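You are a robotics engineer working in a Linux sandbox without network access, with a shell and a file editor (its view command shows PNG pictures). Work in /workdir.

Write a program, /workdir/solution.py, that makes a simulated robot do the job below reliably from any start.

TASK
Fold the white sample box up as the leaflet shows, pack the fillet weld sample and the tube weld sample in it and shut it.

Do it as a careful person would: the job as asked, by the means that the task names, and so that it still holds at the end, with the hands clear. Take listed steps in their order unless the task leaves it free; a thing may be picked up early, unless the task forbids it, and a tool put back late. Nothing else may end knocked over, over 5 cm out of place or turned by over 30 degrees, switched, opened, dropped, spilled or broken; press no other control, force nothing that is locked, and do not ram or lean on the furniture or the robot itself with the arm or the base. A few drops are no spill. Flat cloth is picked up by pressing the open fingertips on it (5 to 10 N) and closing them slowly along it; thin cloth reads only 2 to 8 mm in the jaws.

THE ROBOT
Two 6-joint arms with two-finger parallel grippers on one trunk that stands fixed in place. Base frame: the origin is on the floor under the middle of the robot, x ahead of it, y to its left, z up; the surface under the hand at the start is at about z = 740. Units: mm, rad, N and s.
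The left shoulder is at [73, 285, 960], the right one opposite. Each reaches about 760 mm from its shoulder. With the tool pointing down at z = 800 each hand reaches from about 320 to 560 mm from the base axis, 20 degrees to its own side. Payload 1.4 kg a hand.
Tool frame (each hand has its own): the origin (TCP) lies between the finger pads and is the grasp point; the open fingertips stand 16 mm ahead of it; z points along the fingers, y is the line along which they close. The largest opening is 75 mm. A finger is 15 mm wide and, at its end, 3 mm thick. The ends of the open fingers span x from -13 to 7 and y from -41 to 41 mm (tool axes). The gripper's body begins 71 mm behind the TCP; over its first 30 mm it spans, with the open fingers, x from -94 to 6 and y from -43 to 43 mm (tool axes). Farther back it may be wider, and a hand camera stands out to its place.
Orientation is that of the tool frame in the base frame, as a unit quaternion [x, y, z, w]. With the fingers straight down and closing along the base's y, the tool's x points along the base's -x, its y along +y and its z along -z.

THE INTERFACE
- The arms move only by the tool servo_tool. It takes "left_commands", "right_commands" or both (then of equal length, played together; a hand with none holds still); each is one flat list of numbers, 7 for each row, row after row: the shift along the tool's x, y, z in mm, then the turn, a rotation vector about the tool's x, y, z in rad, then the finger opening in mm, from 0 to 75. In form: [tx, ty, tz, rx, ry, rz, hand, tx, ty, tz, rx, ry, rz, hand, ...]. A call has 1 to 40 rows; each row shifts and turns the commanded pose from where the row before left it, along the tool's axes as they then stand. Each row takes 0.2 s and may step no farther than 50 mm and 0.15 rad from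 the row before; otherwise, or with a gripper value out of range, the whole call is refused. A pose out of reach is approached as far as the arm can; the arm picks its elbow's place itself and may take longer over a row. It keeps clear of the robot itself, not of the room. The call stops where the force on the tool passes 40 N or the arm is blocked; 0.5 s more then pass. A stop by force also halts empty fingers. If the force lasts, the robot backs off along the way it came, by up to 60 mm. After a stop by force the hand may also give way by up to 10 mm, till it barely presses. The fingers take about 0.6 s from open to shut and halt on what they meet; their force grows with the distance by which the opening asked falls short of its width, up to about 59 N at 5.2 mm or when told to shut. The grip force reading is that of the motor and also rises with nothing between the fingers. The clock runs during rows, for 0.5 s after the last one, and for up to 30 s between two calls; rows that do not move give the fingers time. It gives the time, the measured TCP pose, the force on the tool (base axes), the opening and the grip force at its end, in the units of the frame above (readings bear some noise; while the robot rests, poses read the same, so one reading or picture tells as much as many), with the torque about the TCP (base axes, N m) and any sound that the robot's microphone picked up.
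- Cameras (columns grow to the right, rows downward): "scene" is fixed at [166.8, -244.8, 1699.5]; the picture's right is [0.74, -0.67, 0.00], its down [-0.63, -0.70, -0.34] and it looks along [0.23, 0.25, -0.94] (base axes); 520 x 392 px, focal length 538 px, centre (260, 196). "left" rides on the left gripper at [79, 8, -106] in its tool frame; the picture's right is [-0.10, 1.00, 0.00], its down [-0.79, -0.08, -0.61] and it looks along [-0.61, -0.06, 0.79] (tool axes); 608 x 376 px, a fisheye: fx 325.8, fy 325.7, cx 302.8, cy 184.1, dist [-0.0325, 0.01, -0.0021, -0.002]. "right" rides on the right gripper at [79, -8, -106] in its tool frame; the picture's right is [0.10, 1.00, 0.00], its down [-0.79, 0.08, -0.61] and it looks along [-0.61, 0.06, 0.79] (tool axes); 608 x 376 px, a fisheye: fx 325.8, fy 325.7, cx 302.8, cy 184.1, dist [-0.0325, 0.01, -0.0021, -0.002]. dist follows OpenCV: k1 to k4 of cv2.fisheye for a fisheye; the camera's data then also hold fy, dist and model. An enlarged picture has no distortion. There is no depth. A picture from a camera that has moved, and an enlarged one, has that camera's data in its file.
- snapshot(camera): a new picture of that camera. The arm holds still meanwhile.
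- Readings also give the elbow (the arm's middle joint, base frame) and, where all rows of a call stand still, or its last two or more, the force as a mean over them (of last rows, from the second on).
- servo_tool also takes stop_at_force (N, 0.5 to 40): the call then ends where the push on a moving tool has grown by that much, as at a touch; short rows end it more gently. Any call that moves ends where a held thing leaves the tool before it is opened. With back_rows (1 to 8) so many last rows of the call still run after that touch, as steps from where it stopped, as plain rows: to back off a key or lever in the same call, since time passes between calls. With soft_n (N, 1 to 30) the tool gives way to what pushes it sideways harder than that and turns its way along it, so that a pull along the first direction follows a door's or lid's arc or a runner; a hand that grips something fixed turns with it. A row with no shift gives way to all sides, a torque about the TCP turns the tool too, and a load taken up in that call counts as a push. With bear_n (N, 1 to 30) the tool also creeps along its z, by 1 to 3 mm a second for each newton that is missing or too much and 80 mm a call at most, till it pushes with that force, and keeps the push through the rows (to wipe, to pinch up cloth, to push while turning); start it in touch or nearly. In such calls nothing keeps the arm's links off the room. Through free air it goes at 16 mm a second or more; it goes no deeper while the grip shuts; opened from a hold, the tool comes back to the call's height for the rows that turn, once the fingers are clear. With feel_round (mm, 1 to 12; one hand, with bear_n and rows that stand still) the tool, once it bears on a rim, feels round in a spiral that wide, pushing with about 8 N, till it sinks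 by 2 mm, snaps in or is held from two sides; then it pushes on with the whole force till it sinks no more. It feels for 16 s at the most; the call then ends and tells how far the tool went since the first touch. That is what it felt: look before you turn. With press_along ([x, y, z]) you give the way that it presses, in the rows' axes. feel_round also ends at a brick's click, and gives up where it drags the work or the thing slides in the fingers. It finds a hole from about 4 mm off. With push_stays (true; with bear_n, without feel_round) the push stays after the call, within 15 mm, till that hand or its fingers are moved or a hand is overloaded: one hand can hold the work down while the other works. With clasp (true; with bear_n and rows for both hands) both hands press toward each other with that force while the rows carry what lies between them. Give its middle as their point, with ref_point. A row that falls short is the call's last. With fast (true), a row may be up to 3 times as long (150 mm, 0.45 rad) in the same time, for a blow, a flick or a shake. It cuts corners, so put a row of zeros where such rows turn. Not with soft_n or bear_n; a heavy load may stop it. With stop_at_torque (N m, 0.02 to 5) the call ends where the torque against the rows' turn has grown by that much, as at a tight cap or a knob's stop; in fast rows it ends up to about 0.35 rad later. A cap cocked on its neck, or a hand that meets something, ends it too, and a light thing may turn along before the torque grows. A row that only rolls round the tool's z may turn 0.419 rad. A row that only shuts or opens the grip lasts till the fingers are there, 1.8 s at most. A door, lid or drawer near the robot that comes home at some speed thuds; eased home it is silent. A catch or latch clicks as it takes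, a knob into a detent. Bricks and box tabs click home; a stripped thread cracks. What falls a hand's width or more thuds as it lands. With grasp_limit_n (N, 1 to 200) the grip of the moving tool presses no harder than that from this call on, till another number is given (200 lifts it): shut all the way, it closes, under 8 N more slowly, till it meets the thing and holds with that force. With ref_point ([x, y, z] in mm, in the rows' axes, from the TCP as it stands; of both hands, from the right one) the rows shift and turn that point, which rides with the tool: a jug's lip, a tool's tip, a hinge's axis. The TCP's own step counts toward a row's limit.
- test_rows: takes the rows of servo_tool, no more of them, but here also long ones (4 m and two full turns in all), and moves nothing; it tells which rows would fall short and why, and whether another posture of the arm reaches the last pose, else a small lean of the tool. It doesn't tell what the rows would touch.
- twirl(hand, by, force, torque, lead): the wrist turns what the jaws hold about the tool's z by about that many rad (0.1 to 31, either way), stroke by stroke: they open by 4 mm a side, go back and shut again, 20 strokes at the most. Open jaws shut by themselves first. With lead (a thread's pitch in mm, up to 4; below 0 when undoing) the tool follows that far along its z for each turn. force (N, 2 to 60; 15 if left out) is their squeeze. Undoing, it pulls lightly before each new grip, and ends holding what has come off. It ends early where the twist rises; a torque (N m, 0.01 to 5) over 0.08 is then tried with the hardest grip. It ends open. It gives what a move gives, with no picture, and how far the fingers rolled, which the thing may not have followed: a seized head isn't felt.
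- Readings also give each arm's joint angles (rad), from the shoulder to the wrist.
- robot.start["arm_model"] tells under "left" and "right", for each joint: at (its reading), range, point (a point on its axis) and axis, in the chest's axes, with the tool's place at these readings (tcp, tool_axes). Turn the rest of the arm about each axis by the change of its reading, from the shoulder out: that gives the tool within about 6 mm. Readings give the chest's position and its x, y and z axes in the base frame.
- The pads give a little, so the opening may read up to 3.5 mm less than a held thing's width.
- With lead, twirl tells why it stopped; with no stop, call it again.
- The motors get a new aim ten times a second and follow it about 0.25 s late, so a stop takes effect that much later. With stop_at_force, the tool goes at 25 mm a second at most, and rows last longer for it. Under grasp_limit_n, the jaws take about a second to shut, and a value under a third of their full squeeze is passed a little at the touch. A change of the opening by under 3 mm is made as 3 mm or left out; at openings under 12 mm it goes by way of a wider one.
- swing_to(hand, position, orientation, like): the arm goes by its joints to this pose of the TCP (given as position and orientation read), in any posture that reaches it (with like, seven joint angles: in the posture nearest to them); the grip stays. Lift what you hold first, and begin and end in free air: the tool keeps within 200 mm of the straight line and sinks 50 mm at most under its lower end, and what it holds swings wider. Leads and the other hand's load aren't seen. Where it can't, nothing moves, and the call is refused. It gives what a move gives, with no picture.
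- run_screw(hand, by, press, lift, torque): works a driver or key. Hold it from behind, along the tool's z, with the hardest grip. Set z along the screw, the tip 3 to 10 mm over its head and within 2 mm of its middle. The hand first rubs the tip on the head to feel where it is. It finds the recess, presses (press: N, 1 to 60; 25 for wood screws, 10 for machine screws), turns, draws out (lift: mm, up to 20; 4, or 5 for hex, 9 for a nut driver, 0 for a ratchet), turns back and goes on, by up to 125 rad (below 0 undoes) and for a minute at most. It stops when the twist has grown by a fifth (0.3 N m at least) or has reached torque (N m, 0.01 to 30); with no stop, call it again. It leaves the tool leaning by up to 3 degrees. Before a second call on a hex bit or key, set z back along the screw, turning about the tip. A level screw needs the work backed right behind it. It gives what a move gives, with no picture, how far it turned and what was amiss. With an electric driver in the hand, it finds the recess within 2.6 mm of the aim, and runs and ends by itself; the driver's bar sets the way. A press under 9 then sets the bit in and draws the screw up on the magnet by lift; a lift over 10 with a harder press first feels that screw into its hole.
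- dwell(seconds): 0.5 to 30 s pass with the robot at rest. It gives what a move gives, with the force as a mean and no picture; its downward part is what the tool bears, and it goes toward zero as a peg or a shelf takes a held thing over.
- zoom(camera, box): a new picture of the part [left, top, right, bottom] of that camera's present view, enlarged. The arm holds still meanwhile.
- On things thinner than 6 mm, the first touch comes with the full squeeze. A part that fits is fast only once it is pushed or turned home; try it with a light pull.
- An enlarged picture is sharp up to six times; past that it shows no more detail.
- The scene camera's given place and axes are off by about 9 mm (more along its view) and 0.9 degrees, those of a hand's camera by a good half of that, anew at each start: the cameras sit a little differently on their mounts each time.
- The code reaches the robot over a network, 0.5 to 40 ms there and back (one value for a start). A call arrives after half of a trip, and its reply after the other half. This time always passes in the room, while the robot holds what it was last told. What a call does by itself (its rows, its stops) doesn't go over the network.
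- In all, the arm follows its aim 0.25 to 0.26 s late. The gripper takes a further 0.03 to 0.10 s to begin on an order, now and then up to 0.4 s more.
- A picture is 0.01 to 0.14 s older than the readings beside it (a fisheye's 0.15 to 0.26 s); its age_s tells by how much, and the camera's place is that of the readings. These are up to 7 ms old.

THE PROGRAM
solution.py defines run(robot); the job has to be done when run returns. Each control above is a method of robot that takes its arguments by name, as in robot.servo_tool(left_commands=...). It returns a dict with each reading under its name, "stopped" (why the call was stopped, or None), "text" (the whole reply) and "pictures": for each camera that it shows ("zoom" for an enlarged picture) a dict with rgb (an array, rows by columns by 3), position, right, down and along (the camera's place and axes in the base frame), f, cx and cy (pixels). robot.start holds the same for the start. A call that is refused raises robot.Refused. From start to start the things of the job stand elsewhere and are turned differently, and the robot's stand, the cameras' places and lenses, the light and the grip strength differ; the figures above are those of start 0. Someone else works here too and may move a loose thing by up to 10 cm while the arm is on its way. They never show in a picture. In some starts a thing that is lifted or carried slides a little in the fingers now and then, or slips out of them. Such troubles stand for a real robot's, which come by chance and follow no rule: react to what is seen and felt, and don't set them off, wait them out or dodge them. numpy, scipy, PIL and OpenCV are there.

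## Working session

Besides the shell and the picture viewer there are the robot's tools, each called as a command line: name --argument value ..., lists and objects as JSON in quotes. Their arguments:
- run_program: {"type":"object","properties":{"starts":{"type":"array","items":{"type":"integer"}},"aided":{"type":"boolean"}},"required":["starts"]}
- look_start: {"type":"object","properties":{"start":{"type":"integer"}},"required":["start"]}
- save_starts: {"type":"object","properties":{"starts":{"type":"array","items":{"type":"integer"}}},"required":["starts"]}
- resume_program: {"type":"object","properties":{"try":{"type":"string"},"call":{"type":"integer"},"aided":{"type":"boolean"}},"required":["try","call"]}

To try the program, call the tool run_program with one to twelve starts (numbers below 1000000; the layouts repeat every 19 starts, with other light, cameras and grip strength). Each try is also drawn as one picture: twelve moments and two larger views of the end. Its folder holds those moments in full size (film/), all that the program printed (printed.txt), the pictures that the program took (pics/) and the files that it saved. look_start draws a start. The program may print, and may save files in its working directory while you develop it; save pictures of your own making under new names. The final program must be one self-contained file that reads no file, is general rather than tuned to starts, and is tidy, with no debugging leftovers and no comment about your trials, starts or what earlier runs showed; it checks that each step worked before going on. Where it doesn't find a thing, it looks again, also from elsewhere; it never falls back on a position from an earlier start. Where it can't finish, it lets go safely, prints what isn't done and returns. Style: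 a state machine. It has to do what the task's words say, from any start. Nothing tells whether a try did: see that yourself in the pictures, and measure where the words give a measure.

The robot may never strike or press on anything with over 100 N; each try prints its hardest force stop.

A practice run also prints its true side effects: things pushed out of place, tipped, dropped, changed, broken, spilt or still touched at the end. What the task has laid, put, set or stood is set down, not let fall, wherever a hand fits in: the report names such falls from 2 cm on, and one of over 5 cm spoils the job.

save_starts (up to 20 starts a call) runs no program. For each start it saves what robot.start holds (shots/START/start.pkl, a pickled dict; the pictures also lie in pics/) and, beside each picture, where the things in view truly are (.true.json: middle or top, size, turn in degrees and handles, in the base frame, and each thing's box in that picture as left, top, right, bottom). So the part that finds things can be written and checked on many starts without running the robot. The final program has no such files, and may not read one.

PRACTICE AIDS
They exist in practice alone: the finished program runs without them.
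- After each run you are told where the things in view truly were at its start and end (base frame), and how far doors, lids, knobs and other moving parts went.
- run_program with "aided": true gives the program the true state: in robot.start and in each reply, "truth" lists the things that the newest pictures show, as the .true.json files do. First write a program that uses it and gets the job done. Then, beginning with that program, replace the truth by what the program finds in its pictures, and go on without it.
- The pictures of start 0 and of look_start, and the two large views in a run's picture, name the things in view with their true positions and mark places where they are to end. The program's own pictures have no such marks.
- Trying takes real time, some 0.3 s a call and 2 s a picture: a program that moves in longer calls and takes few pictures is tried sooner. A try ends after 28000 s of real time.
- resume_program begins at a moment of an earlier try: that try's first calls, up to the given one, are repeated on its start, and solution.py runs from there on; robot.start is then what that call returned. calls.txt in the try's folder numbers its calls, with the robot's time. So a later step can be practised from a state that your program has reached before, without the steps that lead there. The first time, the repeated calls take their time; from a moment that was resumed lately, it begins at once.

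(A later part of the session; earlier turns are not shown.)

```bash
cd /workdir && cat src/g_crew.py
```

```text
OTHER = {'left': 'right', 'right': 'left'}
STANDBY = {h: pose(aim(-UP, [0, 1, 0]), [290, 330 * SIDE[h], 950]) for h in HANDS}
LOOKOUTS = {h: [pose(about(CROSSWISE, -tilt) @ aim(-UP, CROSSWISE), (x, y * SIDE[h], z))
                for x, y, z, tilt in ((290, 330, 990, 0), (320, 130, 990, 0), (400, 260, 1060, 22))] for h in HANDS}
VIEW_DISTANCE = 125.0
HOLD_FORCE, DRAG_FORCE, TABLE_GRIP = 23.0, 8.0, 0.42
GUIDE_GAIN = np.array([0.12, 0.12, 0.35])  # N / mm
EASY, DRAG_COST = 20.0, 5.0
BETWEEN_ARMS = np.array([380.0, 0.0])
PLACES = np.array([(x, y, math.radians(yaw)) for x in range(300, 501, 25) for y in range(-175, 246, 35) for yaw in range(-45, 46, 15)])
DRAG_SPOTS = [(0, 0, 0), (30, 40, 0.5), (-30, 40, 0.5), (30, -40, 0.5), (-30, -40, 0.5)]
ROLL = ['front', 'top', 'inner', 'front ear+', 'front ear-']
FINGER_END = np.array([(x, y, z) for z, back, thick in ((16, -13, 3.2), (-8, -24, 9), (-24, -39, 16)) for x in (back, 7) for y in (0, thick)], float)


def finger_at(place, R, opening=0.0, finger=0):
    """The tool pose that puts the end of one finger's pad (finger 1 or -1, or 0 for between them) at a place."""
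    return pose(R, place - R @ (TIP + [0, finger * opening / 2, -0.5]))


def against(place, normal, R, opening, finger, gap=0.0):
    """The tool pose at which a finger (0: both, shut), its end as high as a place, stands a gap off a steep plane there."""
    T = finger_at(place, R, opening, finger)
    hull = np.vstack([(FINGER_END + [0, opening / 2, 0]) * [1, s, 1] for s in ((finger,) if finger else (1, -1))])
    away = normal * [1, 1, 0] / (1 - normal[2] ** 2)
    return pose(p=away * (gap - dot(apply(T, hull) - place, normal).min())) @ T


def holding_turns():
    """Orientations for a shut hand that presses down, and what each costs."""
    turns, costs = [], []
    for lean in (0, 18, 32, 45):
        for toward in np.arange(0, 360, 30) if lean else (0,):
            for roll in np.radians(np.arange(0, 360, 30)):
                turns.append(about(level(math.radians(toward)), lean) @ aim(-UP, level(roll)))
                costs.append((lean / 22) ** 2)
    return np.array(turns), np.array(costs)


HOLD_TURNS, HOLD_COSTS = holding_turns()


def hovering(T, height, along=0.4):
    """A pose drawn back till it is this much higher: straight up (along = 0), along its fingers (1) or in between."""
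    back = (1 - along) * UP - along * T[..., :3, 2]
    T = T.copy()
    T[..., :3, 3] += back * height / back[..., 2:]
    return T


def raised(hand, T, height):
    """A pose lifted to a height over the table, and drawn toward the arm's root as far as its reach demands."""
    T = pose(p=(0, 0, max(0, TABLE + height - T[2, 3]))) @ T
    home = unit((ROOT * [1, SIDE[hand], 1] - T[:3, 3]) * [1, 1, 0])
    for _ in range(4):
        T = pose(p=home * max(0, 20 - joints_for(hand, T)[1])) @ T
    return T


def remoteness(places, place):
    """How far the box's ends move between places, roughly."""
    return np.linalg.norm((places - place) * [1, 1, 170], axis=-1)


def detours(hand, start, goal):
    """Poses to pass through between two others, the plainest first."""
    yield []
    pairs = [[raised(hand, T, height) for T in (start, goal)] for height in (130, 190, 260)]
    yield from pairs
    yield from ([a, STANDBY[hand], b] for a, b in pairs)
    ends = joints_for(hand, np.array([start, goal, STANDBY[hand]]))[0]
    dice = np.random.default_rng(0)
    for k in range(60):
        q = dice.dirichlet([1, 1, 0.7]) @ ends + dice.normal(0, [0.2, 0.15, 0.15, 0.25, 0.25, 0.5])
        middle = raised(hand, arm_at(hand, np.clip(q, JOINT_LOW + 0.3, JOINT_HIGH - 0.3))[0], 110)
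        yield [pairs[0][0]] * (k % 2) + [middle] + [pairs[0][1]] * (k // 2 % 2)


def joint_path(hand, stops):
    """Tool poses, a row apart, on the way by the joints from stop to stop."""
    q = []
    for a, b in zip(stops, stops[1:]):
        T = arm_at(hand, np.linspace(a, b, 9))[0]
        shift = np.linalg.norm(np.diff(T[:, :3, 3], axis=0), axis=1).max()
        turn = np.linalg.norm(rotvec(np.swapaxes(T[:-1, :3, :3], 1, 2) @ T[1:, :3, :3]), axis=1).max()
        q += list(np.linspace(a, b, 1 + math.ceil(8 * max(shift / 36, turn / 0.12, 1e-3)))[1:])
    return arm_at(hand, np.array(q))[0]


class Stroke:
    """One way of doing a move: a hand, a cost, and its phases, lists of stops in the box frame from above the work to clear of it."""

    def __init__(self, hand, cost, *phases):
        self.hand, self.cost, self.phases = hand, cost, phases
        self.ways = [way for phase in phases for way in phase]

    def twist(self, pivots):
        """The most that the stroke twists the box about each of these points (N mm)."""
        tips, pushes = np.array([apply(way.T, way.point) for way in self.ways]), np.array([way.push for way in self.ways])
        return np.abs(cross(tips - pivots[:, None], pushes)[..., 2]).max(1)


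class Holds:
    """Tool poses in the box frame at which a hand could hold the box, with their costs.

    The hand comes with its fingers this far open, shuts them and pushes; the panels that it touches are no obstacles."""

    def __init__(self, T, cost, push, opening=0.0, touched=()):
        self.T, self.cost, self.push, self.opening, self.touched = np.array(T), np.array(cost), push, opening, list(touched)


def pressing(spots, push=-HOLD_FORCE * UP, height=CARD + 1, turns=slice(None)):
    """Shut fingertips on the card at one of these spots (x, y, cost)."""
    T = [pose(R, (x, y, height) - R @ TIP) for x, y, _ in spots for R in HOLD_TURNS[turns]]
    return Holds(T, [spot[2] + cost for spot in spots for cost in HOLD_COSTS[turns]], push, 0.0, ROLL * (height > 20))


def pinching(angles, walls, alongs, force):
    """The fingers on both faces of one of these standing walls, at one of these places along it."""
    frames, T, costs = panel_poses(angles), [], []
    for wall, finger, along, (slant, cost) in itertools.product(walls, (1, -1), alongs, both_ways((14, 0.5), (28, 1.5), (42, 3.5))):
        point, axis = (np.array([*v, 0.0]) for v in PANELS[wall][1:3])
        out = cross(UP, axis)
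        place = point + 38 * out + along * np.abs(axis) + 3.3 * (wall == 'front') * UP
        T.append(frames[wall] @ finger_at(place, about(UP, slant) @ aim(-out, finger * UP)))
        costs.append(cost + abs(along - alongs[0]) / 60)
    return Holds(T, costs, -force * UP, 44.0, list(walls) + ROLL * ('front' in walls))


class Job:
    """Strokes that would each do a move, the ways to hold the box meanwhile, the panels touched and the angles passed."""

    def __init__(self, strokes, holds, worked, sweep=()):
        self.strokes, self.holds, self.worked, self.sweep, self.margin = strokes, holds, worked, sweep, 0.0
        work = np.mean([stroke.ways[len(stroke.ways) // 2].T[:2, 3] for stroke in strokes], 0)
        self.place = np.array([*(BETWEEN_ARMS - (work + holds.T[:, :2, 3].mean(0)) / 2), 0.0])


class Hold:
    """A hand that holds the box down; T is its true pose in the box frame, anchor its readings there."""

    def __init__(self, hand, T, push, opening):
        self.hand, self.T, self.push, self.opening, self.anchor = hand, T, push, opening, None

    def over(self, height):
        return hovering(self.T, height, 1.0 if self.opening else 0.0)


class Crew:
    """Both hands at work on the box: one holds it down while the other makes strokes."""

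    def __init__(self, world):
        self.world, self.rig = world, world.rig
        self.hold, self.worker, self.worked = None, 'right', []

    def poses(self, hand, ways):
        B = self.world.box
        return Poses(self.world, hand, B @ np.array([w.T for w in ways]), np.array([w.opening for w in ways], float),
                     np.array([w.push for w in ways]) @ B[:3, :3].T, np.array([w.point for w in ways]))

    def readings(self, hand, ways):
        B = self.world.box
        return [Way(self.world.reading_for(hand, B @ w.T), w.opening, B[:3, :3] @ w.push, w.pace, w.point) for w in ways]

    def card(self, but=(), **changes):
        return apply(self.world.box, card_points({**self.world.angles, **changes}, but))

    def free_holds(self, hand, holds, card):
        """The holds that are free of everything but the other hand: box poses, Poses, costs."""
        T, cost = holds.T, holds.cost + 6
        if self.hold and self.hold.hand == hand and np.array_equal(self.hold.push, holds.push):
            cost = cost - 6 * (np.abs(T - self.hold.T).max((1, 2)) < 1e-6)
        poses = Poses(self.world, hand, self.world.box @ T, holds.opening / 2, self.world.box[:3, :3] @ holds.push)
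        keep = np.argsort(cost + tightness(poses.room))[:min(700, np.sum(poses.room > 0))]
        poses = poses.pick(keep)
        poses.room = np.minimum.reduce([poses.room, poses.gap_to(card, 4), poses.gap_to(self.world.clutter)])
        free = poses.room > 0
        return T[keep][free], poses.pick(free), cost[keep][free]

    def choose(self, job):
        """The cost of the roomiest stroke for a job, the stroke, and a hold to go with it."""
        card = self.card(job.worked)
        ranked = []
        for stroke in job.strokes:
            poses = self.poses(stroke.hand, stroke.ways)
            room = poses.room.min() - job.margin
            if room > 0:
                room = min(room, poses.gap_to(card, 8).min(), poses.gap_to(self.world.clutter).min())
            if room > 0:
                ranked.append((stroke.cost + tightness(room), stroke, poses))
        best, holds = (np.inf, None, None), {}
        for own, stroke, poses in sorted(ranked, key=lambda entry: entry[0])[:14]:
            if own >= best[0]:
                break
            hand = OTHER[stroke.hand]
            if hand not in holds:
                swept = np.vstack([self.card(job.holds.touched, **angles) for angles in [{}, *job.sweep]])
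                swept = swept[np.unique(swept.round(), axis=0, return_index=True)[1]]
                holds[hand] = self.free_holds(hand, job.holds, swept)
            T, held, cost = holds[hand]
            if len(T):
                total = own + cost + (stroke.twist(T[:, :3, 3]) / 220) ** 2 + tightness(np.minimum(held.room, held.gap_from(poses) - job.margin))
                if total.min() < best[0]:
                    best = (total.min(), stroke, Hold(hand, T[total.argmin()], job.holds.push, job.holds.opening))
        return best

    def better_place(self, job, to_beat):
        """The place (x, y, turn) for the box that makes most room for a job, or None if none beats a cost."""
        world, home = self.world, self.world.belief.x[BOX].copy()
        places = PLACES if self.standing_walls() else PLACES[PLACES[:, 2] == 0] + [0, 0, home[2]]
        places = places[world.free_for(places)]
        boxes, own = np.array([box_pose(place) for place in places]).reshape(-1, 1, 4, 4), np.full(len(places), np.inf)
        for stroke in job.strokes:
            T = boxes @ np.array([w.T for w in stroke.ways[::3]])
            own = np.minimum(own, stroke.cost + tightness(arm_room(world, stroke.hand, T.reshape(-1, 4, 4)).reshape(T.shape[:2]).min(1)))
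        effort = DRAG_COST + remoteness(places, home) / 40
        hope = own + effort + remoteness(places, job.place) / 15
        best, tried = (to_beat, None), np.array([home])
        for k in np.argsort(hope):
            if len(tried) > 16:
                break
            if own[k] + effort[k] + 6 < best[0] and remoteness(tried, places[k]).min() > 40:
                tried = np.vstack([tried, places[k]])
                world.belief.x[BOX] = places[k]
                best = min(best, (self.choose(job)[0] + effort[k], places[k]), key=lambda entry: entry[0])
        world.belief.x[BOX] = home
        return best[1]

    def standing_walls(self):
        return [name for name in ('side+', 'side-', 'front') if self.world.angles[name] > 70]

    def shunt(self, place):
        """Slides and turns the box over the table by a standing wall."""
        world, home, best = self.world, self.world.belief.x[BOX].copy(), (np.inf, None)
        self.release()
        boxes = np.array([box_pose(x) for x in np.linspace(home, place, 2 + int(remoteness(place, home) / 25))])
        for hand, wall in itertools.product(HANDS, self.standing_walls()):
            holds = pinching(world.angles, [wall], (0, 30, -30), 1.0)
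            card = self.card(holds.touched)
            for T, cost in zip(holds.T, holds.cost):
                hold = Hold(hand, T, holds.push, holds.opening)
                poses = Poses(world, hand, np.concatenate([boxes @ T, boxes[[0, -1]] @ hold.over(50)]), hold.opening, NO_PUSH)
                room = poses.room.min()
                if room > 0:
                    room = min(room, poses.pick([0]).gap_to(card, 8)[0], poses.gap_to(world.clutter).min())
                best = min(best, (cost + tightness(room), hold), key=lambda entry: entry[0])
        hold = best[1]
        if hold is None:
            if remoteness(place, home) < 50:
                raise Trouble('no hand can move the box')
            return self.shunt((home + place) / 2)
        if not self.take_hold(hold):
            return
        hand = hold.hand
        held = inv(world.tool(hand)) @ world.box
        self.rig.move(hand, *[Way(world.reading_for(hand, B @ inv(held)), 0.0, -UP, 14) for B in boxes[1:]], rest=2)
        B = world.tool(hand) @ held
        world.belief.x[BOX] = B[0, 3], B[1, 3], math.atan2(B[1, 0], B[0, 0])
        world.nudged(4.0, 2.0)
        hold.anchor = self.rig.at[hand].copy()
        self.let_go()
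        self.inspect(hand)

    def drag(self, place):
        """Slides the flat blank over the table under one hand's fingertips."""
        world, best = self.world, (np.inf, None)
        shift = (place - world.belief.x[BOX]) * [1, 1, 0]
        self.release()
        for hand in HANDS:
            T, poses, cost = self.free_holds(hand, pressing(DRAG_SPOTS, -DRAG_FORCE * UP), self.card())
            for part in (0.5, 1.0):
                later = Poses(world, hand, pose(p=part * shift) @ poses.T, 0.0, -DRAG_FORCE * UP + TABLE_GRIP * DRAG_FORCE * unit(shift))
                poses.room = np.minimum.reduce([poses.room, later.room, later.gap_to(world.clutter)])
            total = cost + tightness(poses.room)
            if len(T) and total.min() < best[0]:
                best = (total.min(), Hold(hand, T[total.argmin()], -DRAG_FORCE * UP, 0.0))
        hold = best[1]
        if hold is None:
            if np.linalg.norm(shift) < 50:
                raise Trouble('no hand can slide the box')
            return self.drag(place - shift / 2)
        if not self.take_hold(hold):
            return
        hand, start = hold.hand, world.tool(hold.hand)[:3, 3]
        way = world.reading_for(hand, pose(p=shift) @ world.tool(hand))
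        pull = DRAG_FORCE * (TABLE_GRIP * unit(shift) - UP)
        self.rig.move(hand, Way(hold.anchor, 0.0, pull), Way(way, 0.0, pull, 12), rest=2)
        lack = np.clip(self.rig.miss(hand) @ unit(shift), 0, 30)
        self.rig.move(hand, Way(way, 0.0, pull + 0.12 * lack * unit(shift)), rest=3)
        hold.anchor = self.rig.at[hand].copy()
        world.belief.x[:2] += (world.tool(hand)[:3, 3] - start)[:2]
        world.nudged(8.0, 5.0)
        self.let_go()
        self.inspect(hand)

    def release(self):
        if self.hold:
            self.withdraw(OTHER[self.hold.hand])
            self.let_go()

    def standing(self, hand):
        return Poses(self.world, hand, self.world.tool(hand, self.rig.goal[hand])[None], self.rig.opening[hand], self.rig.push[hand])

    def route(self, hand, goal, opening):
        """The roomiest of a few ways through free air to a true pose: how much room it lacks, and its rows."""
        start, other = self.world.tool(hand, self.rig.goal[hand]), self.standing(OTHER[hand])
        card, tight, asked = self.card(), [], 0
        for via in detours(hand, start, goal):
            stops, stretch = joints_for(hand, np.array([start] + via + [goal]))
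            if stretch[1:].min() < 0:
                continue
            poses = Poses(self.world, hand, joint_path(hand, stops), max(opening, self.rig.opening[hand]), NO_PUSH)
            room = np.minimum.reduce([poses.room, poses.gap_to(card), poses.gap_to(self.world.clutter), poses.gap_from(other) + 6,
                                      poses.true[:, :, 2].min(1) - TABLE])
            lack = (np.minimum(min(room[0], room[-1]) - 1, 18) - room).max()
            rows = [Way(T, opening) for T in arm_at(hand, poses.q)[0]]
            if lack > 0 and room.min() > 0:
                tight.append((lack, rows))
            elif room.min() > 0 and (asked := asked + 1) < 10 and self.rig.could_play({hand: rows}):
                return 0.0, rows
        tight.sort(key=lambda entry: entry[0])
        return next((entry for entry in tight[:6] if self.rig.could_play({hand: entry[1]})), (np.inf, None))

    def travel(self, hand, goal, opening):
        lack, rows = self.route(hand, goal, opening)
        if lack > 0 and not self.hold and goal is not STANDBY[hand]:
            self.withdraw(OTHER[hand])
            lack, rows = self.route(hand, goal, opening)
        if rows is None:
            raise Trouble(f'no free way for the {hand} hand')
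        self.follow(hand, rows)

    def follow(self, hand, rows):
        stop = self.rig.play({hand: rows}, rest=2)
        if stop:
            raise Trouble(f'the {hand} hand was stopped on its way: {stop}')

    def withdraw(self, hand):
        if np.linalg.norm(self.world.tool(hand)[:3, 3] - STANDBY[hand][:3, 3]) > 25:
            self.travel(hand, STANDBY[hand], self.rig.opening[hand])

    def vantage(self, hand, target, creases, eyes):
        """The pose that shows a point and these creases best, from another place than any of these; None if there is none."""
        world = self.world
        T = np.array([pose(R, target - VIEW_DISTANCE * R[:, 2]) for R in HOLD_TURNS])
        poses = Poses(world, hand, T, self.rig.opening[hand], NO_PUSH)
        cost = HOLD_COSTS / 2 + np.abs(poses.q - self.rig.joints[hand]).max(1) + tightness(poses.room)
        poses, cost = poses.pick(np.argsort(cost)[:200]), np.sort(cost)[:200]
        cost += tightness(np.minimum.reduce([poses.gap_to(self.card()), poses.gap_to(world.clutter), poses.gap_from(self.standing(OTHER[hand]))]))
        lenses, tried, best = poses.T[:, :3, :3] @ LENS + poses.T[:, :3, 3], [], (np.inf, None)
        for k in np.argsort(cost)[:np.isfinite(cost).sum()]:
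            if len(tried) < 24 and all(np.linalg.norm(lenses[k] - eye) > gap for group, gap in ((eyes, 80), (tried, 45)) for eye in group):
                tried.append(lenses[k])
                best = min(best, (cost[k] - 4 * world.clarity(hand, poses.T[k], creases), poses.T[k]), key=lambda entry: entry[0])
        return best[1]

    def looks(self, hand, target=None, here=True):
        """Looks from where a hand is, then from one side after another, at a point or else at what is unclear of the box.

        Yields whether the box showed."""
        world, eyes = self.world, []
        if here:
            eyes.append(apply(world.tool(hand), LENS))
            yield world.look(hand)
        for _ in range(3):
            creases, frames = world.unclear, panel_poses(world.angles)
            middle = np.mean([apply(frames[name], PANEL_POINTS[name]).mean(0) for name in creases or ['base']], 0)
            T = self.vantage(hand, apply(world.box, middle) if target is None else target, creases, eyes)
            if T is None:
                return
            eyes.append(apply(T, LENS))
            rows = self.route(hand, T, self.rig.opening[hand])[1]
            if rows:
                self.follow(hand, rows)
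                yield world.look(hand)

    def inspect(self, hand):
        """Looks at the box till its place and its creases are clear, with the other hand too if need be."""
        world, shown = self.world, False
        for here in (True, False):
            if not here:
                self.release()
                self.withdraw(hand)
                hand = OTHER[hand]
            for fits in self.looks(hand, here=here):
                shown |= fits
                if shown and not world.unclear:
                    return
        if not shown:
            world.found = False
            raise Trouble('the box is not where it was')
        for crease in world.unclear:
            world.expect(crease, world.angles[crease], 2.4)

    def approach(self, hand, T, opening):
        """Brings a hand to a pose in the box frame; False if the box turns out not to be as it was thought to be."""
        world, hold = self.world, self.hold
        before = world.belief.x[:17].copy()
        self.travel(hand, world.box @ T, opening)
        there = self.rig.goal[hand]
        self.inspect(hand)
        if remoteness(world.belief.x[BOX], before[BOX]) > 25 or np.abs(world.belief.x[ANGLES] - before[ANGLES]).max() > 12 or self.hold is not hold:
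            return False
        if self.rig.goal[hand] is not there:
            self.travel(hand, world.box @ T, opening)
        return True

    def take_hold(self, hold):
        """False if the box has moved meanwhile."""
        hand, world, rig = hold.hand, self.world, self.rig
        self.withdraw(OTHER[hand])
        if not self.approach(hand, hold.over(50 if hold.opening else 70), hold.opening):
            return False
        if hold.opening:
            self.perform(hand, [Way(hold.T, hold.opening, pace=12), Way(hold.T, 0.0, pace=6)], rest=3)
        else:
            self.perform(hand, [Way(hold.over(8), 0.0, pace=20), Way(hold.T, 0.0, -3 * UP, 4)])
        hold.anchor, self.hold = rig.at[hand].copy(), hold
        rig.move(hand, Way(hold.anchor, 0.0, world.box[:3, :3] @ hold.push))
        world.nudged(2.0, 0.8)
        return True

    def let_go(self):
        if self.hold:
            hold, self.hold = self.hold, None
            self.rig.move(hold.hand, Way(hold.anchor, 0.0), Way(hold.anchor, hold.opening, pace=6), *self.readings(
                hold.hand, [Way(hold.over(8), pace=4), Way(hold.over(50 if hold.opening else 70), pace=20)]))
            self.world.nudged(2.0, 0.8)

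    def back_off(self):
        """After a mishap: lifts the free hand clear of the box, then the one that holds it."""
        world, rig, hold = self.world, self.rig, self.hold
        self.hold = None
        if hold:
            rig.move(hold.hand, Way(rig.at[hold.hand], 0.0, -10 * UP))
        for hand in sorted(HANDS, key=lambda h: bool(hold) and h == hold.hand):
            T, opening = world.tool(hand), max(rig.width[hand], 24.0 * (rig.width[hand] > 1.5))
            rise = min(TABLE + 120 - T[2, 3], 90.0)
            for along in (0.4, 1.0, 0.0) if rise > 0 else ():
                rows = rig.track(hand, [Way(rig.at[hand], opening, pace=8), Way(world.reading_for(hand, hovering(T, rise, along)), pace=10)])
                if min(spare_reach(hand, row.T) for row in rows) >= 2 and rig.could_play({hand: rows}) and not rig.play({hand: rows}):
                    break
            rows = self.route(hand, STANDBY[hand], opening)[1] if hold and hand != hold.hand else None
            if rows:
                rig.play({hand: rows})
        world.nudged(10.0, 4.0)
        for crease in set(self.worked) - world.fixed:
            world.bent(crease, 20.0)
        self.worked = []

    def arrange(self, job):
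        """Chooses a stroke, and has the box placed and held for it; None if the box has moved meanwhile."""
        cost, stroke, hold = self.choose(job)
        for _ in range(4):
            place = self.better_place(job, cost) if cost > EASY else None
            if place is None:
                break
            self.shunt(place) if self.standing_walls() else self.drag(place)
            cost, stroke, hold = self.choose(job)
        if stroke is None:
            raise Trouble(f'no room to work on the {job.worked[0]}')
        kept = self.hold and hold.hand == self.hold.hand and np.array_equal(hold.T, self.hold.T)
        if kept and np.linalg.norm(self.lack(hold.hand, hold)[:2]) < 14:
            return stroke
        self.release()
        return stroke if self.take_hold(hold) else None

    def prepare(self, job):
        """Brings a hand to the first stop of a stroke that the robot itself finds clear."""
        self.worked = []
        for _ in range(5):
            stroke = self.arrange(job)
            if stroke and self.approach(stroke.hand, stroke.ways[0].T, stroke.ways[0].opening):
                rows = self.rig.track(stroke.hand, self.readings(stroke.hand, stroke.ways))
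                if min(spare_reach(stroke.hand, row.T) for row in rows) > 3 and self.rig.could_play(self.with_hold(stroke.hand, rows)):
                    self.worker, self.worked = stroke.hand, job.worked
                    self.world.fixed -= set(job.worked)
                    self.world.nudged(4.0, 1.5)
                    return stroke
                job.margin += 7
        raise Trouble(f'the arms have no room at the {job.worked[0]}')

    def with_hold(self, hand, rows):
        """A hand's rows together with those in which the holding hand leans against its push."""
        if not self.hold or self.hold.hand == hand:
            return {hand: rows}
        push = self.world.box[:3, :3] @ self.hold.push
        return {hand: rows, self.hold.hand: [Way(self.hold.anchor, 0.0, push - 0.7 * row.push * [1, 1, 0]) for row in rows]}

    def perform(self, hand, ways, **options):
        """Plays stops given in the box frame."""
        stop = ways and self.rig.play(self.with_hold(hand, self.rig.track(hand, self.readings(hand, ways))), **options)
        if stop and stop != 'out of reach':
            raise Trouble(f'the {hand} hand was stopped at its work: {stop}')

    def together(self, ways):
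        """Brings both hands to their stops at the same time."""
        stop = self.rig.play({hand: self.rig.track(hand, self.readings(hand, [way])) for hand, way in ways.items()})
        if stop:
            raise Trouble(f'the hands were stopped at their work: {stop}')

    def lack(self, hand, way):
        """How far the fingertips are from a stop, in the box frame."""
        return apply(way.T, TIP) - apply(inv(self.world.box) @ self.world.tool(hand), TIP)

    def creep(self, hand, way, within=2.5):
        """Slides the fingertips over the table to a stop by force alone: a command far ahead of them would dig them in."""
        heading = unit(way.push * [1, 1, 0])
        for extra in np.arange(0, 3, 0.6):
            short = max(0.0, self.lack(hand, way) @ heading - 1.5)
            self.perform(hand, [Way(pose(p=-short * heading) @ way.T, way.opening, way.push + extra * (heading + 0.3 * UP), way.pace)])
            if self.lack(hand, way) @ heading < within:
                return True
        return False

    def press(self, hand, ways):
        """Dwells at stops of growing force till the fingertips are as low as they should be."""
        for way in ways:
            self.perform(hand, [way], rest=3)
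            if self.lack(hand, way)[2] > -1:
                break

    def guide(self, hand, ways, within=6.0, most=5.0):
        """Plays stops one by one, pushing harder toward each till the fingertips are there; returns what the last one lacks."""
        extra = lack = np.zeros(3)
        for way in ways:
            for _ in range(3):
                self.perform(hand, [Way(way.T, way.opening, way.push + extra, way.pace, way.point)])
                lack = self.lack(hand, way)
                extra = np.clip(extra + lack * GUIDE_GAIN, -most, most)
                if np.linalg.norm(lack) < within:
                    break
        return lack
```

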